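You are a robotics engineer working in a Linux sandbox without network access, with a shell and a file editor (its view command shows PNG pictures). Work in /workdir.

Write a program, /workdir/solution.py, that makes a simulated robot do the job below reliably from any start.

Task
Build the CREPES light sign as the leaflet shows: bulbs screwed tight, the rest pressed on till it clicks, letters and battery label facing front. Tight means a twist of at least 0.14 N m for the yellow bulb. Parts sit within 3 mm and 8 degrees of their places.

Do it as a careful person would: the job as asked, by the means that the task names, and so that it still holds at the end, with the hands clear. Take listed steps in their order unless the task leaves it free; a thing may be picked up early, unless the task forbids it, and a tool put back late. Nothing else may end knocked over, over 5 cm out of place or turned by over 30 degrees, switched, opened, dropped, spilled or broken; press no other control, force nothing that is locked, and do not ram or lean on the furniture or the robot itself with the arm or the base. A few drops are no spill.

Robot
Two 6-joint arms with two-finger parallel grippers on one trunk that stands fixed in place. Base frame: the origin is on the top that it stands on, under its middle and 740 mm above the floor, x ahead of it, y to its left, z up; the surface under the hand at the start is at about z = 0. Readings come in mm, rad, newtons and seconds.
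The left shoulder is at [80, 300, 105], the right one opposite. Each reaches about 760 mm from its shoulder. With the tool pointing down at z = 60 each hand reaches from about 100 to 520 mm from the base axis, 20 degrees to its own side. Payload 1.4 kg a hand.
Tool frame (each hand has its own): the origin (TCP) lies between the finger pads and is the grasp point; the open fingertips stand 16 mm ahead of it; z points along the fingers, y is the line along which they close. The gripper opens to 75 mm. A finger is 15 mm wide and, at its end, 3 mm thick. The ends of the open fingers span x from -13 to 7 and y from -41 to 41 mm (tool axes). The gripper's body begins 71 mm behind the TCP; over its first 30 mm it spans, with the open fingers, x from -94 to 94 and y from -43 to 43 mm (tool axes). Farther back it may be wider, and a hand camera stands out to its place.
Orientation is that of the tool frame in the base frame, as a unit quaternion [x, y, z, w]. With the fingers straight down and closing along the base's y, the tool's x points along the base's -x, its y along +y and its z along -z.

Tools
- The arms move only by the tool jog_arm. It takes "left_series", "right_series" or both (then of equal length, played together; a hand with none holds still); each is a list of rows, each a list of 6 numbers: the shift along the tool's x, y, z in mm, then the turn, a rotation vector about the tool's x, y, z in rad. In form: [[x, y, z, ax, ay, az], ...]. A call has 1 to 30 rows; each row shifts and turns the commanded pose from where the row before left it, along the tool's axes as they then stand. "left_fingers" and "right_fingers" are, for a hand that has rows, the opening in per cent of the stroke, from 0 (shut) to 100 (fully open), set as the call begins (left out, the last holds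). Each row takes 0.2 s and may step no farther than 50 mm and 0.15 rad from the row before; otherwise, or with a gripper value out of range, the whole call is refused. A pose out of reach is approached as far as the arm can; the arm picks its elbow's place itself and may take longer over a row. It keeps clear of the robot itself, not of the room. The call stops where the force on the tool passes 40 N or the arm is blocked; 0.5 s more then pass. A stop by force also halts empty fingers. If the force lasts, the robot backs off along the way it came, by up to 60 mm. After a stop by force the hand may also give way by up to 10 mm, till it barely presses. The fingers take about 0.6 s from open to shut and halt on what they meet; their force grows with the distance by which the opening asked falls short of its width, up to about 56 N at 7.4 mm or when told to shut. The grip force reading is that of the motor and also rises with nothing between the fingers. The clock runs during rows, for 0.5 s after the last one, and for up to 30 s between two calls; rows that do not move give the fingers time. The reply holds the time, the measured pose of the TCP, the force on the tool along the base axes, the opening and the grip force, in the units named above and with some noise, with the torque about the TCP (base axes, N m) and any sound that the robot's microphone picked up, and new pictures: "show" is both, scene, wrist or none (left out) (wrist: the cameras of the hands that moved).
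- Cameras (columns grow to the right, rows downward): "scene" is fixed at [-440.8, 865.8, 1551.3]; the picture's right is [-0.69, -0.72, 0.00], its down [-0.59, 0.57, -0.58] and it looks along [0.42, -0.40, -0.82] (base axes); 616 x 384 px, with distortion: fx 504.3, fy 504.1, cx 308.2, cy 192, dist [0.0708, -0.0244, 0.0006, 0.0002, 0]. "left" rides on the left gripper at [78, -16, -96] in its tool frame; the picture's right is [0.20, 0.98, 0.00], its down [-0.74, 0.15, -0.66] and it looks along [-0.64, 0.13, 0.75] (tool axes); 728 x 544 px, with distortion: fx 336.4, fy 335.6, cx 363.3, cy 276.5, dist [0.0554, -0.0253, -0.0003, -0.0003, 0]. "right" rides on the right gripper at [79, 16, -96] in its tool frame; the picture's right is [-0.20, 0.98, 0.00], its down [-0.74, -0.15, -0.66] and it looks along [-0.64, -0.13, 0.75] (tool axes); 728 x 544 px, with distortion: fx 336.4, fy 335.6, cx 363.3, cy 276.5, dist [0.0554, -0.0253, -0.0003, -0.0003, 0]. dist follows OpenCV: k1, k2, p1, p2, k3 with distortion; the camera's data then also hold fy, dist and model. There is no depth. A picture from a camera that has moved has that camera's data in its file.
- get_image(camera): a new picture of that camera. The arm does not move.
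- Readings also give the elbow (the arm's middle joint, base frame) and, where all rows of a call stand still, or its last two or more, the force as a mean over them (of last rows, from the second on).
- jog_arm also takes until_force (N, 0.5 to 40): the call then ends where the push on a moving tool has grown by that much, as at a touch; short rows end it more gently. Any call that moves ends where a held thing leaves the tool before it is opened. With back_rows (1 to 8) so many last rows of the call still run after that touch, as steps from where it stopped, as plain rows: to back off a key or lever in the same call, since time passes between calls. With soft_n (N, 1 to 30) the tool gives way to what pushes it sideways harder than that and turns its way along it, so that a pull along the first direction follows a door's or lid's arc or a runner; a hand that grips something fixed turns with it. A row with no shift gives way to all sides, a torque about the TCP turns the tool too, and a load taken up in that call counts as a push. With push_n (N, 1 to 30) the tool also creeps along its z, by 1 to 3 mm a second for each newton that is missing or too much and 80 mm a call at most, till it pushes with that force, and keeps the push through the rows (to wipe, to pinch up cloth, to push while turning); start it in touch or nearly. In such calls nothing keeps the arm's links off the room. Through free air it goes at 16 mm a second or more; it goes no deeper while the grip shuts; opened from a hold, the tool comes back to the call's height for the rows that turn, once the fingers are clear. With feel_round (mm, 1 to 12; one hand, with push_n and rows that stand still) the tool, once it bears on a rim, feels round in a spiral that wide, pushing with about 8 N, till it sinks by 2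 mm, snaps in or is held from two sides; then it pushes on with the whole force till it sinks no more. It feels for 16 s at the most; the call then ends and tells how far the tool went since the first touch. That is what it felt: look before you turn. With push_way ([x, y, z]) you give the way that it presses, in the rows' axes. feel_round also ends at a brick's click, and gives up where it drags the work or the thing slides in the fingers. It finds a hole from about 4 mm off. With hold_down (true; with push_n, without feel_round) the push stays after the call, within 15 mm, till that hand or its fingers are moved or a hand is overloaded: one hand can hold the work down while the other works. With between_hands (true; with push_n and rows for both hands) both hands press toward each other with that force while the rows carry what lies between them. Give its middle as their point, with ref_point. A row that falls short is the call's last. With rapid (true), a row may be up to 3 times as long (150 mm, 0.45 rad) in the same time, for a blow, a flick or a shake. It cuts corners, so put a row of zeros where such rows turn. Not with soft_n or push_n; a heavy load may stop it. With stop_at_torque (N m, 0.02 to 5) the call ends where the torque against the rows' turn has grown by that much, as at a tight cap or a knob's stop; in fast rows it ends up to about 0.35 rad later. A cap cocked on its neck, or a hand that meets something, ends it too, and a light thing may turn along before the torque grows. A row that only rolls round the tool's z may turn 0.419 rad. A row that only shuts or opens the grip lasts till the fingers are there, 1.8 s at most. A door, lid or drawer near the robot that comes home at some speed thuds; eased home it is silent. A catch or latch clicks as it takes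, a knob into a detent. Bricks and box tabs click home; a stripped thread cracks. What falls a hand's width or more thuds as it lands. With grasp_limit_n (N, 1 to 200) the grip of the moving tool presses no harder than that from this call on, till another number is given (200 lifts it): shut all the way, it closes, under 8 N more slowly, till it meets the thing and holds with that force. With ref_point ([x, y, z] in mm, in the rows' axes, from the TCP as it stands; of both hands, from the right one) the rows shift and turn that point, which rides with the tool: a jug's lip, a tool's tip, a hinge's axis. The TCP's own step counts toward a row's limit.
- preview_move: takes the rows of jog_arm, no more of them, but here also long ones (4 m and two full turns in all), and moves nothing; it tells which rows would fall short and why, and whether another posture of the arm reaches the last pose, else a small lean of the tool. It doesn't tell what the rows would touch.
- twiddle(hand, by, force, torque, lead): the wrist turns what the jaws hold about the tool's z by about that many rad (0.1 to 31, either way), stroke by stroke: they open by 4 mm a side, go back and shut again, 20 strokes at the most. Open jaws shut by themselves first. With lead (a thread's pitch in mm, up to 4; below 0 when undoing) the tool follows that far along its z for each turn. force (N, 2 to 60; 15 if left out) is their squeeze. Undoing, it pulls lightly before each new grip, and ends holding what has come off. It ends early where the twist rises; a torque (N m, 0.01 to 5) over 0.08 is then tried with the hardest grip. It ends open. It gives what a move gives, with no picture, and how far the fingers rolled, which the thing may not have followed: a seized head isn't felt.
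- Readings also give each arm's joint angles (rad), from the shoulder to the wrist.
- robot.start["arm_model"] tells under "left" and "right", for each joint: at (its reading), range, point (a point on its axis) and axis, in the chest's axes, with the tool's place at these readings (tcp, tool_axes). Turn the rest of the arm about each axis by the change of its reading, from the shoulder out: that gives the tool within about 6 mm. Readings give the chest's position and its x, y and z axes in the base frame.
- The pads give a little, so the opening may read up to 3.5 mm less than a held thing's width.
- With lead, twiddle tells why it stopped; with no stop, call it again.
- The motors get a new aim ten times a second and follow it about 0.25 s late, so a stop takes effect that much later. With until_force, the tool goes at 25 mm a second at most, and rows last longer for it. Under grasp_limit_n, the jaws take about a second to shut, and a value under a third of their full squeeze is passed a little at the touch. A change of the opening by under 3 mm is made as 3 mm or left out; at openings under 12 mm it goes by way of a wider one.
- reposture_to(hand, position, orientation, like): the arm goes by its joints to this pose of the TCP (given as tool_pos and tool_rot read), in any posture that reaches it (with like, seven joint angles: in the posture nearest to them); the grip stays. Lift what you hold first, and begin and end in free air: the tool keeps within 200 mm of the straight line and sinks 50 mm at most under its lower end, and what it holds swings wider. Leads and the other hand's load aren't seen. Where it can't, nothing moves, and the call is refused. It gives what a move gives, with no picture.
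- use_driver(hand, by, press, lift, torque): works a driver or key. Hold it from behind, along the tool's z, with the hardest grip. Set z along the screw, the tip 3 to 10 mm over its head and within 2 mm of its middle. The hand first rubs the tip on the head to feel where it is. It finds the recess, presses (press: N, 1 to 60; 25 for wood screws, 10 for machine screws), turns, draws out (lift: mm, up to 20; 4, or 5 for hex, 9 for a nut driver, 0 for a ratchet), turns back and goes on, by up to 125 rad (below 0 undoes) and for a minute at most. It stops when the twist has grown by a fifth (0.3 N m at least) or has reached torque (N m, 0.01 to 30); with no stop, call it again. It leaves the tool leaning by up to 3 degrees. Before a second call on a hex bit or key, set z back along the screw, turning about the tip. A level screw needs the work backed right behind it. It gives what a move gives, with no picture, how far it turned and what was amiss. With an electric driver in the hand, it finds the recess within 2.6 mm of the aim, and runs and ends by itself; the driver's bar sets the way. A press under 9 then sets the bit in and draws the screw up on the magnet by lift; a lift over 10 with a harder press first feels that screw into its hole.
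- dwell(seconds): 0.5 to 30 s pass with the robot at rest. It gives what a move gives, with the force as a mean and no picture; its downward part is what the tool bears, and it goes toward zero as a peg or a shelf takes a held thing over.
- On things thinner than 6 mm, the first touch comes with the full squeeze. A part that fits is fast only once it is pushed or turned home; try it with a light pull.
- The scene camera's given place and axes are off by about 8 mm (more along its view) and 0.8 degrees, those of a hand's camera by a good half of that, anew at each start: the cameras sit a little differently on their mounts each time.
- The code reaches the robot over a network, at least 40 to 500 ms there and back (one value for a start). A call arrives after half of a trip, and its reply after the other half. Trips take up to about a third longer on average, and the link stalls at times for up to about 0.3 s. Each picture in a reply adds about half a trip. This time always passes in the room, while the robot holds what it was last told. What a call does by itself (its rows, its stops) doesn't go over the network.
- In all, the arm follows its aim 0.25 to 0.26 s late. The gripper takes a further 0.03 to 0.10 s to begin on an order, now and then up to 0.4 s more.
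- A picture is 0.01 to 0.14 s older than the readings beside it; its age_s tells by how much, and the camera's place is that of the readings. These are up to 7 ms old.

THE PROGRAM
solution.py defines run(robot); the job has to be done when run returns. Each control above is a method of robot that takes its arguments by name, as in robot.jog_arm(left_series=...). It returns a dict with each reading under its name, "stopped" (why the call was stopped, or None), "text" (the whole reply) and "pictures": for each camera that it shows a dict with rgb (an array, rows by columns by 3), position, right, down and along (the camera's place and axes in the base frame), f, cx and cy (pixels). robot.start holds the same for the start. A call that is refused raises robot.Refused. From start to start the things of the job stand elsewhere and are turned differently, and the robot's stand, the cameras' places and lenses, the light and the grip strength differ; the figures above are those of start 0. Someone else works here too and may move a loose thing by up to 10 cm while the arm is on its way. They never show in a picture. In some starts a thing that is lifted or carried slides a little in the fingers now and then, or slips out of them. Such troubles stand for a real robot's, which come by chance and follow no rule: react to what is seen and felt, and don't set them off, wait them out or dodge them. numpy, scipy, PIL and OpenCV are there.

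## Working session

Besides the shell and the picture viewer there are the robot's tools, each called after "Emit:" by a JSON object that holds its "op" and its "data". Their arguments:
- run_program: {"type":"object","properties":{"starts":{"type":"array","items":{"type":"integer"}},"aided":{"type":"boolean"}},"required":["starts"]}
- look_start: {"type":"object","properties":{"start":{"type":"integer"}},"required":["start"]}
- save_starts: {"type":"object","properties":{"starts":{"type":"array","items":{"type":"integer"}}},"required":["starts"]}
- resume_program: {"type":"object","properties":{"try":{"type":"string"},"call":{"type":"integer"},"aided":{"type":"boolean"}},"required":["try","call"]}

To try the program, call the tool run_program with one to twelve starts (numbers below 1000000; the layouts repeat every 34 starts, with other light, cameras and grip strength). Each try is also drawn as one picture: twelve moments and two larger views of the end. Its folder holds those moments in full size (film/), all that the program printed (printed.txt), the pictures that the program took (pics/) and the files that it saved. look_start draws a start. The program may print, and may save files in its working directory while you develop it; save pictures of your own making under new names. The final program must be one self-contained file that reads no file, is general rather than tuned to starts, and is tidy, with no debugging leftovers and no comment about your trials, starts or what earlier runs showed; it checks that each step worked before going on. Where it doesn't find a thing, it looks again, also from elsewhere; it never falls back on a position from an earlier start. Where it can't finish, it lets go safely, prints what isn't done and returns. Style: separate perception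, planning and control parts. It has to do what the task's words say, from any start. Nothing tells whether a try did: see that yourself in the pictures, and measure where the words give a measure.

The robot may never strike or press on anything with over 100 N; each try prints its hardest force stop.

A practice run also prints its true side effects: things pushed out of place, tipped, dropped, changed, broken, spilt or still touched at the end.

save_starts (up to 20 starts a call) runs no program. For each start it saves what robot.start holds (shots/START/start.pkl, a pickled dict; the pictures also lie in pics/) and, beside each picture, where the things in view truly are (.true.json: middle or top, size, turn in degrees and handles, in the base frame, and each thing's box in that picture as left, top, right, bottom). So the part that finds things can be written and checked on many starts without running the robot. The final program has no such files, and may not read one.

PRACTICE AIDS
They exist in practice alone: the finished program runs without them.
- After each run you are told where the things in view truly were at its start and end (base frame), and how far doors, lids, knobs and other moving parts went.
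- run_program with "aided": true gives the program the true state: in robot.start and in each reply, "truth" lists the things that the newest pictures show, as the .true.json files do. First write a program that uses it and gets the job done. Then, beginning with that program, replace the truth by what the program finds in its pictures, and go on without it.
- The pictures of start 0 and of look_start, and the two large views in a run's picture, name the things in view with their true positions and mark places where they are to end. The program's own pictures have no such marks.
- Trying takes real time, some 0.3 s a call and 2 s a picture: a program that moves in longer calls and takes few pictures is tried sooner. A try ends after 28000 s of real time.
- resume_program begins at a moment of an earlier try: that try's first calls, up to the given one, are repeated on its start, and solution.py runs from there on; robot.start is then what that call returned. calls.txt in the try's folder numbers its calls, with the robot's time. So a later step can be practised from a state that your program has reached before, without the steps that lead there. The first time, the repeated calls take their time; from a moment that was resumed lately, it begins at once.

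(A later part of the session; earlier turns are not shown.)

```bash
cd /workdir && cat src/55_grips.py src/60_space.py src/65_transfers.py src/67_views.py
```

```text
# ----------------------------------------------------------------------------------------------
# Planning: the hand's shape, and how each kind of part can rest and be gripped
# ----------------------------------------------------------------------------------------------


def lattice(corners, counts):
    """Points that fill a quadrilateral (4 corners) or the faces of a hexahedron (two rings of 4)."""
    corners = np.asarray(corners, float).reshape(-1, 4, 3)
    u, v, w = (axis.ravel()[:, None] for axis in np.meshgrid(*(np.linspace(0, 1, n) for n in counts), indexing="ij"))
    rings = [(1 - v) * ((1 - u) * ring[0] + u * ring[1]) + v * ((1 - u) * ring[3] + u * ring[2]) for ring in corners]
    outside = np.any(np.hstack([u, v, w]) % 1 == 0, 1)
    return ((1 - w) * rings[0] + w * rings[-1])[outside]


def block_corners(x0, x1, y0, y1, z0, z1):
    return np.array([[(x, y, z) for x, y in rectangle(x0, x1, y0, y1)] for z in (z0, z1)], float)


class HandShape:
    """Points on a gripper, its camera and its arm."""

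    CAMERA_PROFILE = [(70, -103), (87, -88), (101, -105), (84, -121)]

    def __init__(self, hand):
        self.hand = hand
        fingers = []
        for side in (-1, 1):
            rings = finger_rings(FINGER + [FINGER_ROOT], side)
            fingers.append(np.vstack([lattice(rings[k:k + 2], counts)
                                      for k, counts in enumerate([(2, 3, 5), (2, 4, 4), (2, 4, 2)])]))
        camera = [[(x, -16 * SIDE[hand] + dy, z) for x, z in self.CAMERA_PROFILE] for dy in (-14, 14)]
        drum = [(-44 + 36 * np.cos(a), 36 * np.sin(a), z) for a in np.arange(8) * np.pi / 4 for z in (-125, -160, -195)]
        body = np.vstack([lattice(block_corners(-96, 14, -43, 43, -101, -69), (5, 4, 2)), lattice(camera, (2, 2, 2)),
                          [(40, -8 * SIDE[hand], -100)], drum])
        self.points = np.vstack(fingers + [body])
        self.spread = np.concatenate([np.full(len(fingers[0]), -0.5), np.full(len(fingers[1]), 0.5), np.zeros(len(body))])
        self.points, keep = np.unique(np.round(np.c_[self.points, self.spread], 1), axis=0, return_index=True)
        self.points, self.spread = self.points[:, :3], self.spread[keep]
        self.margins = 0.03 * np.linalg.norm(self.points, axis=1)

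    def opened(self, gap):
        return self.points + np.multiply.outer(np.multiply.outer(gap, self.spread), [0.0, 1.0, 0.0])

    def forearm(self, joints):
        """Points round the forearm and the wrist, in the room."""
        places = arm_chain(self.hand, joints)[1]
        elbow, knuckle = places[..., 2:3, :], places[..., 3:4, :]
        middles = knuckle + np.array([0.0, 0.25, 0.5, 0.75])[:, None] * (elbow - knuckle)
        around = 42.0 * np.vstack([np.eye(3)[:2], -np.eye(3)])
        return (middles[..., None, :] + around).reshape(middles.shape[:-2] + (-1, 3))


@dataclass
class Grip:
    """A tool pose in a part's own frame; firm grips may press the part home."""
    tool: np.ndarray
    width: float
    cost: float
    firm: bool


def grips_round(skin, closing, point, lead, leans, cost=0.0, firm_within=-1.0):
    """Grips closing along x (0) or y (1) with a point that far ahead of the TCP, leaning from straight down."""
    grips = []
    for lean, flip in product(np.radians(leans), (0.0, np.pi)):
        rotation = turn(closing, lean) @ turn(2, np.pi / 2 * (1 - closing) + flip) @ turn(1, np.pi)
        tool = pose(rotation, point) @ shift(0, 0, -lead)
        x, y, z = carry(inverse(tool), skin).T
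        back = np.interp(-z, [-section[0] for section in FINGER], [section[2] for section in FINGER])
        between, pads = (z < 16) & (x < 8) & (x > back - 1), (z < 15) & (z > -22) & (np.abs(x) < 6.5)
        if pads.sum() < 10 or z.min() < -58:
            continue
        low, high = y[pads].min(), y[pads].max()
        if y[between].min() > low - 1.1 and y[between].max() < high + 1.1:
            firm = abs(lean) <= np.radians(firm_within)
            grips.append(Grip(tool @ shift(0, (low + high) / 2, 0), high - low + 1, cost, firm))
    return grips


def resting(model, rotation):
    """The pose of a model so turned that it touches the table, with its middle over the origin."""
    middle = rotation @ model.middle
    return pose(rotation, [-middle[0], -middle[1], -(model.points @ rotation[2] - model.radius[:, 0]).min()])


@dataclass
class Kind:
    """A kind of part. Its first rests are the usual ones; a round one looks alike after any spin about z."""
    name: str
    model: Model
    colour: int
    rests: list
    grips: list
    squeeze: float
    round: bool = False
    skin: np.ndarray = field(init=False)
    shell: np.ndarray = field(init=False)

    def __post_init__(self):
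        self.rests = [resting(self.model, rotation) for rotation in self.rests]
        self.skin, self.shell = self.model.skin(2), self.model.skin(9)


QUARTER = np.pi / 2
STAND_UP_LEANS = np.array([-130, -120, -110, -100, -90, -80, -70, -65, -60, -55, -50, -42])


def letter_kind(letter):
    model = letter_model(letter)
    skin, lying = model.skin(1), QUARTER + np.arctan2(5, 70)
    height = {"C": 72, "E": 78, "P": 67, "R": 67, "S": 72}[letter]
    grips = grips_round(skin, 0, (0, 0, height), 10, np.concatenate([STAND_UP_LEANS, -STAND_UP_LEANS]), 0.1)
    grips += grips_round(skin, 0, (0, 0, height), 4, [-32, -24, -16, -8, 8, 16, 24, 32], 0.45, 45)
    grips += grips_round(skin, 0, (0, 0, 8.5), 7, np.outer([-1, 1], np.arange(60, 141, 10)).ravel(), 0.1)
    grips += grips_round(skin, 1, (0, 0, 81), -6, np.arange(-50, 51, 7.1), 0.0, 45)
    grips += grips_round(skin, 1, (0, 0, 75), 0, [-110, -90, -70, -60, 60, 70, 90, 110], 0.2)
    rests = [turn(0, lying), np.eye(3), turn(0, -lying), turn(1, -QUARTER), turn(1, QUARTER)]
    return Kind(letter, model, RED, rests, grips, 45.0)


def battery_kind():
    model = battery_model()
    skin, grips = model.skin(1), []
    for height, upright in ((64, 0), (11, 180)):
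        grips += grips_round(skin, 0, (0, 0, height), 6, upright + np.concatenate([STAND_UP_LEANS, -STAND_UP_LEANS]), 0.1)
        for closing in (0, 1):
            grips += grips_round(skin, closing, (0, 0, height), 0, upright + np.arange(-40, 41, 8), 0.0, 45)
        grips += grips_round(skin, 1, (0, 0, height), 0, upright + np.array([-110, -90, -70, -60, 60, 70, 90, 110]), 0.2)
    grips += grips_round(skin, 0, (0, 0, 37.5), 6, np.outer([-1, 1], np.arange(50, 131, 10)).ravel(), 0.1)
    rests = [turn(0, QUARTER), np.eye(3), turn(1, QUARTER), turn(0, -QUARTER), turn(0, np.pi), turn(1, -QUARTER)]
    return Kind("battery", model, GREY, rests, grips, 45.0)


def knob_kind():
    model = knob_model()
    grips = grips_round(model.skin(1), 1, (0, 0, 12), 8, np.arange(-48, 49, 8), 0.0, 45)
    grips += grips_round(model.skin(1), 1, (0, 0, 10.5), 8, np.outer([-1, 1], np.arange(56, 181, 12)).ravel(), 0.2)
    return Kind("knob", model, CREAM, [np.eye(3), turn(1, QUARTER)], grips, 40.0, True)


def bulb_kind():
    model = bulb_model()
    grips = grips_round(model.skin(1), 1, (0, 0, GLOBE_CENTRE), 3, np.arange(-64, 65, 8), 0.0, 90)
    return Kind("bulb", model, YELLOW, [np.eye(3), turn(1, QUARTER - 0.16)], grips, 20.0, True)
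# ----------------------------------------------------------------------------------------------
# Planning: free space and the ways through it
# ----------------------------------------------------------------------------------------------

MAP_CELL, MAP_CORNER, MAP_SHAPE = 2.5, np.array([-200.0, -800.0]), (480, 640)
LEAST_ROOM, LEAST_CLEARANCE = 0.03, 2.5


def map_cells(points):
    cells = ((points[..., :2] - MAP_CORNER) / MAP_CELL).astype(np.int32)
    return cells[..., 0].clip(0, MAP_SHAPE[0] - 1), cells[..., 1].clip(0, MAP_SHAPE[1] - 1)


def disc(radius):
    return np.uint8(np.hypot(*np.mgrid[-radius:radius + 1, -radius:radius + 1]) <= radius + 0.4)


def stamp_column(heights, x, y, radius, top):
    mark = np.zeros(MAP_SHAPE, np.uint8)
    row, col = map_cells(np.array([x, y]))
    cv2.circle(mark, (int(col), int(row)), int(radius / MAP_CELL), 1, -1)
    np.maximum(heights, mark * np.int16(top), out=heights)


def stamp_points(heights, points):
    np.maximum.at(heights, map_cells(points), points[:, 2].astype(np.int16) + 1)


class Terrain:
    """The heights of all that stands on the table, widened in steps to tell how clear a point is."""

    STEPS = np.array([0, 1, 2, 3, 5, 7, 10])

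    def __init__(self, heights):
        self.heights = np.stack([cv2.dilate(heights, disc(step)) for step in self.STEPS], -1)
        self.heights[self.heights == 0] = -100

    def clearance(self, points, margins=0.0):
        """The least clearance (mm, up to 25) of each set of points; the table top counts three times as far."""
        over = points[..., 2:].astype(np.float32) - self.heights[map_cells(points)]
        beside = np.minimum(over, (self.STEPS * MAP_CELL).astype(np.float32)).max(-1)
        return np.minimum(beside - margins, 3 * (points[..., 2] - margins)).min(-1)


class Reach:
    """What one arm can do in a given terrain; joints are readings, poses are true."""

    def __init__(self, shape, calibration, terrain):
        self.hand, self.shape, self.calibration, self.terrain = shape.hand, shape, calibration, terrain

    def joints(self, tools):
        return self.calibration.read_joints(self.hand, tools)

    def room(self, tools):
        return joint_room(self.joints(tools))

    def hand_clearance(self, tools, gaps):
        return self.terrain.clearance(carry(tools, self.shape.opened(gaps)), self.shape.margins)

    def clearance(self, joints, gap, load=None):
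        """Of the hand, the forearm and the points (tool frame) of what it holds."""
        tools = self.calibration.true_tool(self.hand, joints)
        least = np.minimum(self.hand_clearance(tools, gap), self.terrain.clearance(self.shape.forearm(joints)))
        if load is not None:
            points = carry(tools, load)
            least = np.minimum(least, np.minimum(self.terrain.clearance(points), points[..., 2].min(-1) - 3.0))
        return least

    def eased(self, tool):
        """The pose, leant outward about the TCP as far as the wrist needs it."""
        for _ in range(12):
            joints = self.joints(tool)
            excess = joints[3] - JOINT_HIGH[3] + 0.02
            if excess <= 0:
                break
            axis = arm_chain(self.hand, joints)[2][3]
            tool = pose(Rotation.from_rotvec(-axis * (0.5 * excess + 0.004)).as_matrix() @ tool[:3, :3], tool[:3, 3])
        return tool

    def raised(self, joints, rise, draw_in=0.0):
        tool = arm_pose(self.hand, joints)
        inward = unit((ARM_FOOT * [1, SIDE[self.hand], 1] - tool[:3, 3]) * [1, 1, 0])
        moved = arm_joints(self.hand, shift(*(rise * UP + draw_in * inward)) @ tool)
        moved[[0, 4, 5]] = joints[[0, 4, 5]]
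        return np.clip(moved, JOINT_LOW + 0.02, JOINT_HIGH - 0.02)

    def route(self, start, end, gap, load=None):
        """Joint angles, closely spaced, along a free way from start to end; None if none is found."""
        heights = [arm_pose(self.hand, joints)[2, 3] for joints in (start, end)]
        ways = [[start, end]]
        for draw_in, rise in product((0.0, 90.0), (0.0, 35.0, 70.0, 110.0, 160.0, 230.0)):
            tops = [self.raised(joints, max(heights) + rise - height, draw_in) for joints, height in zip((start, end), heights)]
            ways.append([start, *tops, end])
        for rise, share in product((60.0, 130.0), (0.0, 1.0)):
            first, last = self.raised(start, rise), self.raised(end, rise)
            high = self.raised((first + last) / 2, 80.0, 80.0)
            ways.append([start, first, np.where(np.arange(6) < 4, high, last * share + first * (1 - share)), last, end])
        best, best_spare = None, -np.inf
        for corners in ways:
            path = np.vstack([np.linspace(a, b, 2 + int(np.abs(b - a).max() / 0.025))[1:]
                              for a, b in zip(corners, corners[1:])])
            path = np.vstack([start, path])
            clear = self.clearance(path, gap, load)
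            places = arm_pose(self.hand, path)[:, :3, 3]
            gone = np.concatenate([[0.0], np.cumsum(np.linalg.norm(np.diff(places, axis=0), axis=1))])
            wanted = np.minimum(17.0, np.minimum(clear[0] + 0.12 * gone, clear[-1] + 0.12 * (gone[-1] - gone)) - 2.0)
            spare = np.min(clear - wanted)
            if spare >= 0:
                return path
            if spare > best_spare and clear.min() >= min(LEAST_CLEARANCE, clear[0] - 1.0, clear[-1] - 1.0):
                best, best_spare = path, spare
        return best
# ----------------------------------------------------------------------------------------------
# Planning: chains of transfers that bring a part to its seat
# ----------------------------------------------------------------------------------------------

SPINS = pose(turn(2, np.arange(24) * np.pi / 12))
BACK_OFF = 42.0


def opening_for(width, tight=False):
    return np.minimum(width + (9.0 if tight else 22.0), STROKE)


@dataclass
class Transfer:
    """One hand takes the part from one pose and leaves it in another; remaining counts the transfers after it."""
    hand: str
    grip: Grip
    source: np.ndarray
    target: np.ndarray
    remaining: int


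@dataclass
class Station:
    """Poses in which a part may be left, how far it must go straight up there, and what using it costs."""
    poses: np.ndarray
    lift: float
    cost: float = 0.0


class TransferPlanner:
    """The cheapest chain from the first station to the last; clearances are checked only as they are needed."""

    def __init__(self, kind, reaches, stations, shunned=()):
        self.kind, self.reaches = kind, reaches
        self.poses = np.concatenate([station.poses for station in stations])
        sizes = [len(station.poses) for station in stations]
        self.station = np.repeat(np.arange(len(stations)), sizes)
        self.lift = np.repeat([station.lift for station in stations], sizes)
        self.fee = np.repeat([station.cost for station in stations], sizes)
        self.first, self.last = self.station == 0, self.station == len(stations) - 1
        self.tools = np.array([grip.tool for grip in kind.grips])
        self.widths = np.array([grip.width for grip in kind.grips])
        self.costs = np.stack([self._reach_costs(reaches[hand]) for hand in HANDS], 1)
        lean = np.arccos(np.clip(-self.tools[:, 2, 2], -1, 1))
        self.costs[self.last] += np.where([grip.firm for grip in kind.grips], 2.5 * lean ** 2, np.inf)
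        for hand, grip in shunned:
            self.costs[self.first, HANDS.index(hand)] += [1.2 * (other is grip) for other in kind.grips]
        self.checked = np.zeros(self.costs.shape[:2], bool)

    def _reach_costs(self, reach):
        costs = np.full((len(self.poses), len(self.tools)), np.inf)
        tools = self.poses[:, None] @ self.tools
        foot = ARM_FOOT[:2] * [1, SIDE[reach.hand]]
        likely = (tools[..., 2, 2] < -0.25) & (np.linalg.norm(tools[..., :2, 3] - foot, axis=-1) < 770)
        likely[likely] = joint_room(arm_joints(reach.hand, tools[likely])) > -0.15
        lifted = tools[likely]
        lifted[:, 2, 3] += np.broadcast_to(self.lift[:, None], likely.shape)[likely]
        room = np.minimum(reach.room(tools[likely]), reach.room(lifted))
        least = np.where(self.first | self.last, LEAST_ROOM, 0.08)[np.nonzero(likely)[0]]
        costs[likely] = np.where(room > least, 12 * np.maximum(0.2 - room, 0) ** 2, np.inf)
        return costs + [grip.cost for grip in self.kind.grips]

    def _check(self, index, side):
        """Adds the cost of nearness to obstacles for all grips of one hand at one pose."""
        reach, costs = self.reaches[HANDS[side]], self.costs[index, side]
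        open_ = np.flatnonzero(np.isfinite(costs))
        tools = self.poses[index] @ self.tools[open_]
        gaps = opening_for(self.widths[open_], self.last[index])
        clear = np.min([reach.hand_clearance(tools @ shift(0, 0, -back), gaps) for back in (0, 20, BACK_OFF)], 0)
        least = LEAST_CLEARANCE if self.first[index] or self.last[index] else 5.0
        costs[open_] += np.where(clear > least, 0.005 * np.maximum(14 - clear, 0) ** 2, np.inf)
        self.checked[index, side] = True

    def _cheapest(self):
        """(source, side, grip, target) of each transfer in the cheapest chain, as far as is known."""
        costs = self.costs.reshape(len(self.poses), -1)
        arrived, rounds, best = np.where(self.first, 0.0, np.inf), [], (np.inf, 0, 0)
        for count in range(1, 6):
            if count >= best[0]:
                break
            taking = arrived[:, None] + costs
            sources = taking.argmin(0)
            leaving = taking.min(0) + costs
            columns, arrived = leaving.argmin(1), leaving.min(1) + 1.0 + self.fee
            origins = np.arange(len(arrived))
            goal = np.flatnonzero(self.last)[arrived[self.last].argmin()]
            best = min(best, (arrived[goal], count, goal))
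            if self.kind.round:
                order = np.lexsort((arrived, self.station))
                origins = order[np.searchsorted(self.station[order], self.station)]
            arrived = np.where(self.first | self.last, np.inf, arrived[origins])
            rounds.append((sources, columns, origins))
        chain, target = [], best[2]
        for number in reversed(range(best[1] if np.isfinite(best[0]) else 0)):
            sources, columns, _ = rounds[number]
            source = sources[columns[target]]
            chain.insert(0, (source, *divmod(columns[target], len(self.tools)), target))
            target = rounds[number - 1][2][source]
        return chain

    def can_take(self):
        return bool(np.isfinite(self.costs[self.first]).any())

    def plan(self):
        for index, side in product(np.flatnonzero(self.first | self.last), (0, 1)):
            self._check(index, side)
        while True:
            chain = self._cheapest()
            doubtful = {(index, side) for source, side, _, target in chain for index in (source, target)
                        if not self.checked[index, side]}
            if not doubtful:
                return [Transfer(HANDS[side], self.kind.grips[grip], self.poses[source], self.poses[target],
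                                 len(chain) - 1 - number) for number, (source, side, grip, target) in enumerate(chain)]
            for index, side in doubtful:
                for other in np.flatnonzero((self.station == self.station[index]) & ~self.checked[:, side]):
                    self._check(other, side)
# ----------------------------------------------------------------------------------------------
# Planning: where to look from
# ----------------------------------------------------------------------------------------------


def camera_poses(random, targets, distances):
    """Random camera poses that have the targets in the upper part of the picture, clear of the fingers."""
    count = len(targets)
    azimuth, dip = random.uniform(-np.pi, np.pi, count), random.uniform(0.6, 1.5, count)
    axes = turn(2, azimuth) @ turn(1, QUARTER + dip) @ turn(2, random.uniform(-np.pi, np.pi, count))
    aside = turn(1, random.uniform(-0.3, 0.3, count)) @ turn(0, -random.uniform(0.3, 0.5, count))
    return pose(axes @ aside, targets - axes[..., 2] * random.uniform(*distances, (count, 1)))


def in_view(cameras, points):
    """How well (0 to 1) each camera would show each point: in the free part of its picture and from above."""
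    seen = carry(inverse(cameras), points)
    across, down = np.moveaxis(seen[..., :2] / np.maximum(seen[..., 2:], 1.0), -1, 0)
    framed = ramp(np.abs(across), 1.0, 0.85) * ramp(down, -0.76, -0.66) * ramp(down - 0.35 * np.abs(across), -0.1, -0.2)
    steepness = (cameras[:, None, 2, 3] - points[:, 2]) / np.linalg.norm(seen, axis=-1)
    return framed * ramp(steepness, 0.35, 0.75)


class ViewFinder:
    """Postures of one arm from which given points can be seen."""

    def __init__(self, reach, mount, random, points, distances, count=12000):
        cameras = camera_poses(random, points[random.integers(len(points), size=count)], distances)
        joints = reach.joints(cameras @ inverse(mount))
        usable = np.flatnonzero(joint_room(joints) > 0.08)[:500]
        usable = usable[reach.clearance(joints[usable], STROKE) > 14.0]
        self.joints, self.cameras = joints[usable], cameras[usable]
        self.quality = in_view(self.cameras, points)
        self.quality *= ramp(np.linalg.norm(self.cameras[:, None, :3, 3] - points, axis=-1), 2.0 * distances[1], distances[0])
        for share in (0.1, 0.2, 0.35):
            between = points + share * (self.cameras[:, None, :3, 3] - points)
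            self.quality *= reach.terrain.heights[map_cells(between)][..., 0] < between[..., 2] + 10.0

    def best(self, now, wanted=1.0, unlike=()):
        """Index of the posture that shows most of what is wanted for the least travel, or None."""
        if not len(self.joints):
            return None
        merit = (self.quality * wanted).sum(1) * (1 - 0.07 * np.abs(self.joints - now).max(1))
        for joints in unlike:
            merit *= ramp(np.linalg.norm(self.joints - joints, axis=1), 0.0, 1.2)
        return int(merit.argmax()) if merit.max() > 0 else None
```

```bash
cd /workdir && cat src/70_rig.py src/75_eyes.py src/78_room.py src/80_moves.py src/85_screwing.py
```

```text
# ----------------------------------------------------------------------------------------------
# Control: the arms
# ----------------------------------------------------------------------------------------------

MOST_ROWS = 30
FAST, STEADY, SLOW = (46.0, 0.14), (22.0, 0.07), (8.0, 0.03)


class Setback(Exception):
    """A step did not go as planned; the caller looks again and plans anew."""


def paced(poses, pace, gentle_ends=False):
    """Row ends along a stack of poses (the first left out), at most a pace (mm, rad) apart."""
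    steps = steps_of(inverse(poses[:-1]) @ poses[1:])
    lengths = np.maximum(np.linalg.norm(steps[:, :3], axis=1) / pace[0], np.linalg.norm(steps[:, 3:], axis=1) / pace[1])
    marks = np.concatenate([[0.0], np.cumsum(lengths + 1e-9)])
    sizes = np.ones(int(np.ceil(marks[-1])))
    if gentle_ends:
        sizes = np.concatenate([[0.4], sizes, [0.4]])
    ends = []
    for mark in np.cumsum(sizes) / sizes.sum() * marks[-1]:
        k = min(np.searchsorted(marks, mark), len(poses) - 1) - 1
        ends.append(blend(poses[k], poses[k + 1], (mark - marks[k]) / (marks[k + 1] - marks[k])))
    return ends


class Arm:
    """One arm: its readings, its true pose, and moves given as true poses."""

    def __init__(self, rig, hand):
        self.rig, self.hand, self.calibration = rig, hand, rig.calibration
        self.shape = HandShape(hand)
        self.aim = self.reading
        self.mount, self.mount_support = None, 0.0

    def value(self, name):
        return self.rig.reply[f"{self.hand}_{name}"]

    @property
    def reading(self):
        return pose(Rotation.from_quat(self.value("tool_rot")).as_matrix(), self.value("tool_pos"))

    @property
    def joints(self):
        return arm_joints(self.hand, self.reading)

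    @property
    def tool(self):
        return self.calibration.true_tool(self.hand, self.joints)

    @property
    def gap(self):
        return self.value("finger_gap")

    def as_read(self, tool):
        return arm_pose(self.hand, self.calibration.read_joints(self.hand, tool))

    def line(self, start, end, pace):
        """Row ends for a straight move between true poses."""
        return paced(np.array([self.as_read(start), self.as_read(end)]), pace)

    def way(self, joints, pace=FAST):
        """Row ends for a route given in joint angles."""
        return paced(arm_pose(self.hand, joints), pace, gentle_ends=True)

    def rows(self, ends):
        """The rows that lead from the present aim through these poses."""
        rows = []
        for start, end in zip([self.aim] + ends, ends):
            stops = [start] + paced(np.array([start, end]), (49.0, 0.148))
            rows += [to_step(inverse(a) @ b).round(5).tolist() for a, b in zip(stops, stops[1:])]
        return rows

    def jog(self, ends, gap=None, look=False, **options):
        """Runs through row ends (as read); returns why it was stopped, or None."""
        rows = self.rows(ends)
        if gap is not None:
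            options[f"{self.hand}_fingers"] = float(np.clip(100 * gap / STROKE, 0, 100))
        for chunk in np.array_split(np.arange(len(rows)), -(-len(rows) // MOST_ROWS)):
            if look and chunk[-1] == len(rows) - 1:
                options["show"] = "wrist"
            reply = self.rig.call("jog_arm", **{f"{self.hand}_series": [rows[k] for k in chunk]}, **options)
            if reply["stopped"]:
                break
        guided = {"push_n", "soft_n"} & set(options)
        self.aim = self.reading if reply["stopped"] or guided else ends[-1]
        return reply["stopped"]

    def grip(self, gap, **options):
        return self.jog([self.aim], gap, **options)

    def correct(self, tool, pace=SLOW, **options):
        """Moves the aim by as much as the tool is off a true pose."""
        return self.jog(paced(np.array([self.aim, self.aim @ inverse(self.reading) @ self.as_read(tool)]), pace), **options)


class Rig:
    """The robot: its two arms, its last reply and what is known of its errors."""

    def __init__(self, robot):
        self.robot, self.reply = robot, robot.start
        self.calibration = Calibration()
        self.arms = {hand: Arm(self, hand) for hand in HANDS}

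    def call(self, name, **arguments):
        self.reply = getattr(self.robot, name)(**arguments)
        return self.reply

    def shot(self, hand):
        """A hand's picture: that of the last reply if it has one, else a new one."""
        if hand not in (self.reply.get("pictures") or {}):
            self.arms[hand].jog([self.arms[hand].aim], look=True)
        return self.reply["pictures"][hand]
# ----------------------------------------------------------------------------------------------
# Perception with the hands' cameras
# ----------------------------------------------------------------------------------------------

BODY_ROW = 435


class Eyes:
    """Takes pictures with the true camera poses and measures things in them."""

    def __init__(self, rig):
        self.rig, self.calibration = rig, rig.calibration
        self.base = base_model()
        self.fingers = {side: fingers_model([side], 0.0) for side in (-1, 1)}

    def find_mount(self, arm):
        """Finds the camera's true place on the gripper from the outline of the open fingers."""
        picture = Picture(self.rig.shot(arm.hand))
        picture.hidden[BODY_ROW:] = 1
        guess, model = inverse(picture.given) @ arm.reading, fingers_model((-1, 1), arm.gap)
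        spread = spread_of(4.0, 0.3, inverse(guess)[:3, 3])
        starts = [shift(x, y, 0) @ guess for x, y in ((0, 0), (5, 0), (-5, 0), (0, 5), (0, -5))]
        fit = max((fit_model(model, picture, guess, spread, [16, 10, 6, 3, 1.5], start=start) for start in starts),
                  key=lambda fit: fit.support)
        if arm.mount is None or fit.support > arm.mount_support:
            arm.mount, arm.mount_support = inverse(fit.seen_from), fit.support

    def picture(self, arm):
        picture = Picture(self.rig.shot(arm.hand))
        picture.arm, picture.joints, picture.gap = arm, arm.joints, arm.gap
        picture.hidden[BODY_ROW:] = 1
        picture.body = picture.hidden.copy()
        for side in (-1, 1):
            rings = finger_rings(FINGER + [FINGER_ROOT], side) + [0, side * arm.gap / 2, 0]
            for k in range(len(rings) - 1):
                picture.cover(carry(inverse(arm.mount), rings[k:k + 2].reshape(-1, 3)), 4)
        return self.placed(picture)

    def placed(self, picture):
        picture.tool = self.calibration.true_tool(picture.arm.hand, picture.joints)
        picture.camera = picture.tool @ picture.arm.mount
        return picture

    def measure(self, picture, model, guess, spread, reaches, others=()):
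        """Fits a model that stands in the room; others are (model, pose) that may hide it."""
        into = inverse(picture.camera)
        lever = adjoint(inverse(guess) @ picture.tool)
        spread = spread + lever @ self.calibration.doubt(picture.arm.hand, picture.joints) @ lever.T
        return fit_model(model, picture, into @ guess, spread, reaches, [(other, into @ at) for other, at in others])

    def learn(self, picture, fit, expected=None):
        self.calibration.learn(picture.arm.hand, picture.joints, picture.arm.mount, fit, expected)
        self.placed(picture)

    def measure_held(self, picture, model, guess, spread, reaches, start=None):
        """Fits a model between the fingers; guess and start are in the tool frame."""
        into = inverse(picture.arm.mount)
        fingers = [(self.fingers[side], into @ shift(0, side * picture.gap / 2, 0)) for side in (-1, 1)]
        hidden, picture.hidden = picture.hidden, picture.body
        fit = fit_model(model, picture, into @ guess, spread, reaches, fingers, None if start is None else into @ start)
        picture.hidden = hidden
        return fit
# ----------------------------------------------------------------------------------------------
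# What is known of the table
# ----------------------------------------------------------------------------------------------


@dataclass(eq=False)
class Thing:
    """A part of the kit and where it was last seen."""
    kind: Kind
    pose: np.ndarray
    seated: bool = False
    oriented: bool = True
    shunned: list = field(default_factory=list)

    @property
    def middle(self):
        return carry(self.pose, self.kind.model.middle)

    @property
    def on_table(self):
        return carry(self.pose, self.kind.shell)[:, 2].min() < 3.0


def nearest_rest(kind, frame):
    """The rest that is most like a pose, and that pose made to lie so, at its own height."""
    ups = np.array([rest[2, :3] for rest in kind.rests])
    up = frame[2, :3]
    if kind.round:
        ups = ups @ turn(2, np.arctan2(up[1], up[0]) - np.arctan2(ups[-1, 1], ups[-1, 0])).T
    index = np.argmax(ups @ up)
    rotation = swing(frame[:3, :3] @ ups[index], UP) @ frame[:3, :3]
    return kind.rests[index], pose(rotation, carry(frame, kind.model.middle) - rotation @ kind.model.middle)


class Room:
    """The parts, the sign's base and all else that stands on the table."""

    def __init__(self, calibration, base):
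        self.calibration, self.base_skin = calibration, base.skin(2)
        self.things = []
        self.others = np.zeros(MAP_SHAPE, np.int16)
        self.bare = np.zeros(MAP_SHAPE, bool)
        self.base_found = False

    def heights(self, without=None):
        heights = self.others.copy()
        stamp_column(heights, 0, 0, 48, 600)
        for hand in HANDS:
            stamp_column(heights, ARM_FOOT[0], ARM_FOOT[1] * SIDE[hand], 62, 150)
        if self.base_found:
            stamp_points(heights, carry(self.calibration.base, self.base_skin))
        for thing in self.things:
            if thing is not without:
                stamp_points(heights, carry(thing.pose, thing.kind.skin))
        return heights

    def free_spots(self, without, count=26):
        """Places on the bare table, with their distance from anything else, the roomiest first."""
        free = (self.heights(without) == 0) & self.bare
        places = np.mgrid[120:640:20, -580:581:20].reshape(2, -1).T.astype(float)
        width = ndimage.distance_transform_edt(free)[map_cells(places)] * MAP_CELL
        radius = np.min([np.linalg.norm(places - ARM_FOOT[:2] * [1, side], axis=1) for side in SIDE.values()], 0)
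        merit = np.where((width > 48) & (radius > 170) & (radius < 570), np.minimum(width, 130), -1.0)
        spots = []
        while len(spots) < count and merit.max() > 0:
            best = merit.argmax()
            spots.append((places[best], width[best]))
            merit[np.linalg.norm(places - places[best], axis=1) < 70] = -1.0
        return spots
# ----------------------------------------------------------------------------------------------
# Control: taking, carrying and putting down
# ----------------------------------------------------------------------------------------------

PARKED = np.array([-0.45, -0.15, 1.55, 1.35, np.pi / 2, 0.0])


@dataclass
class Hold:
    """A part in a hand, and its pose in the tool frame."""
    arm: Arm
    thing: Thing
    grip: Grip
    in_tool: np.ndarray

    @property
    def pose(self):
        return self.arm.tool @ self.in_tool

    def tool_for(self, frame):
        return frame @ inverse(self.in_tool)


class Mover:
    """Moves the arms and the parts about without touching anything else."""

    def __init__(self, rig, eyes, room):
        self.rig, self.eyes, self.room = rig, eyes, room
        self.hold = None

    def reach(self, arm, without=None):
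        return Reach(arm.shape, self.rig.calibration, Terrain(self.room.heights(without)))

    def travel(self, arm, joints, gap=None, first=(), look=True):
        """Goes through the row ends of first, then by a free way to the joint angles."""
        hold = self.hold if self.hold and self.hold.arm is arm else None
        start = arm_joints(arm.hand, first[-1]) if len(first) else arm.joints
        load = carry(hold.in_tool, hold.thing.kind.shell) if hold else None
        path = self.reach(arm, hold and hold.thing).route(start, joints, max(arm.gap, gap or 0.0), load)
        if path is None:
            raise Setback(f"no free way for the {arm.hand} arm")
        stopped = arm.jog([*first, *arm.way(path)], gap, look)
        if stopped:
            raise Setback(f"the {arm.hand} arm was stopped: {stopped}")

    def park(self, arm):
        if np.abs(arm.joints - PARKED)[:4].max() > 0.1:
            self.travel(arm, np.append(PARKED[:5], np.clip(arm.joints[5], -1.0, 1.0)), look=False)

    def working_arm(self, hand):
        self.park(self.rig.arms[OTHER[hand]])
        return self.rig.arms[hand]

    def bring(self, arm, tool, within, tries=3):
        """Corrects the aim till the tool is that near a pose; returns how far off it stays."""
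        for _ in range(tries):
            distance, angle = apart(arm.tool, tool)
            if distance < within and angle < within / 80 or distance > 9.0:
                break
            arm.correct(tool)
        return apart(arm.tool, tool)[0]

    def back_off(self, arm, gap=None, look=False):
        """Opens the fingers, if asked, and draws the hand back along itself."""
        if gap is not None:
            arm.grip(gap)
        here = arm.tool
        arm.jog(arm.line(here, self.reach(arm).eased(here @ shift(0, 0, -BACK_OFF)), STEADY), look=look)

    def take(self, thing, transfer):
        """Goes to a part, measures it from nearby and grips it."""
        arm, grip = self.working_arm(transfer.hand), transfer.grip
        reach, gap = self.reach(arm, thing), opening_for(grip.width)
        self.travel(arm, reach.joints(reach.eased(transfer.source @ grip.tool @ shift(0, 0, -BACK_OFF))), gap)
        source = self.sight(arm, thing, transfer.source)
        tool = source @ grip.tool
        distance, angle = apart(transfer.source @ grip.tool, tool)
        if distance > 14 or angle > 0.2 or reach.room(tool) < 0 or reach.hand_clearance(tool, gap) < 0.5:
            raise Setback(f"the {thing.kind.name} is not where it was thought to be")
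        over = reach.eased(tool @ shift(0, 0, -0.75 * BACK_OFF))
        stopped = arm.jog(arm.line(arm.tool, over, SLOW) + arm.line(over, tool, (12.0, 0.04)))
        if not stopped and self.bring(arm, tool, 1.8, 2) < 5.0:
            before = inverse(arm.tool) @ source
            arm.grip(0.0, grasp_limit_n=thing.kind.squeeze)
            if abs(arm.gap - grip.width + 1.0) < 5.0:
                in_tool = inverse(grip.tool)
                in_tool[[0, 2], 3] += (carry(before, grip.tool[:3, 3]))[[0, 2]]
                self.hold = Hold(arm, thing, grip, in_tool)
                return
        thing.shunned.append((arm.hand, grip))
        self.back_off(arm, gap)
        raise Setback(f"the {thing.kind.name} was not gripped")

    def sight(self, arm, thing, source):
        picture, kind = self.eyes.picture(arm), thing.kind
        spread = spread_of([6, 6, 1], [0.7, 0.7, 0.1 if kind.round else 5], kind.model.middle, source[:3, :3].T)
        fit = self.eyes.measure(picture, kind.model, source, spread, [20, 14, 9, 6, 3, 2])
        found = nearest_rest(kind, picture.camera @ fit.seen_from)[1]
        print("sight", kind.name, round(fit.support, 2), fit.count, to_step(inverse(source) @ picture.camera @ fit.seen_from).round(2))
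        thing.pose = found
        return found

    def regard(self, picture):
        """Measures anew how the held part sits in the fingers."""
        hold, kind = self.hold, self.hold.thing.kind
        axes, point = hold.in_tool[:3, :3].T, inverse(hold.in_tool)[:3, 3]
        spread = spread_of([3, 1, 3], [3, 5, 2], point, axes)
        fit = self.eyes.measure_held(picture, kind.model, hold.in_tool, spread, [16, 10, 6, 3, 2, 1.5])
        found = picture.arm.mount @ fit.seen_from
        print("held", round(fit.support, 2), fit.count, (to_step(found @ inverse(hold.in_tool)) * [1, 1, 1, 57, 57, 57]).round(1))
        hold.in_tool = found

    def carry_over(self, target, lift, over):
        """Lifts the held part and brings it to that high over a pose."""
        arm = self.hold.arm
        here, reach = arm.tool, self.reach(arm, self.hold.thing)
        first = arm.line(here, shift(0, 0, lift) @ here, SLOW)
        first += arm.line(shift(0, 0, lift) @ here, reach.eased(shift(0, 0, lift + 15) @ here), STEADY)
        self.travel(arm, reach.joints(reach.eased(self.hold.tool_for(shift(0, 0, over) @ target))), first=first)

    def put_down(self, target):
        hold, arm = self.hold, self.hold.arm
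        self.regard(self.eyes.picture(arm))
        tool = hold.tool_for(shift(0, 0, -1.5) @ target)
        over = self.reach(arm).eased(shift(0, 0, 10) @ tool)
        arm.jog(arm.line(arm.tool, over, SLOW) + arm.line(over, tool, (5.0, 0.03)))
        print("put", to_step(inverse(target) @ hold.pose).round(2))
        hold.thing.pose, self.hold = target, None
        self.back_off(arm, opening_for(hold.grip.width))
# ----------------------------------------------------------------------------------------------
# Control: screwing in a bulb
# ----------------------------------------------------------------------------------------------

THREAD_PITCH = 3.6
SWEEP = -np.radians(np.arange(0, 720, 5))


def longest_stroke(reach, axis, tool, gap):
    """The longest clockwise turn of a tool pose about an upright axis (a frame): the poses along it."""
    tools = axis @ pose(turn(2, SWEEP)) @ inverse(axis) @ tool
    joints = reach.joints(tools)
    free = (joint_room(joints) > 0.07) & (joints[:, 2] > 0.7)
    free[free] = reach.hand_clearance(tools[free], gap) > 3.0
    labels, count = ndimage.label(free)
    return tools[labels == 1 + np.argmax(np.bincount(labels)[1:])] if count else tools[:0]


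def best_stroke(reaches, socket, centre):
    """The hand and the tool poses for turning a globe with the fewest strokes and the least lean."""
    options = []
    for reach, lean in product(reaches, np.radians(np.arange(-44, 45, 4))):
        tool = pose(turn(1, np.pi + lean), centre) @ shift(0, 0, -2)
        tools = longest_stroke(reach, socket, tool, 2 * GLOBE_RADIUS + 16)[:44]
        options.append((len(tools) - 20 * abs(lean), reach.hand, tools))
    return max(options, key=lambda option: option[0])[1:]
```

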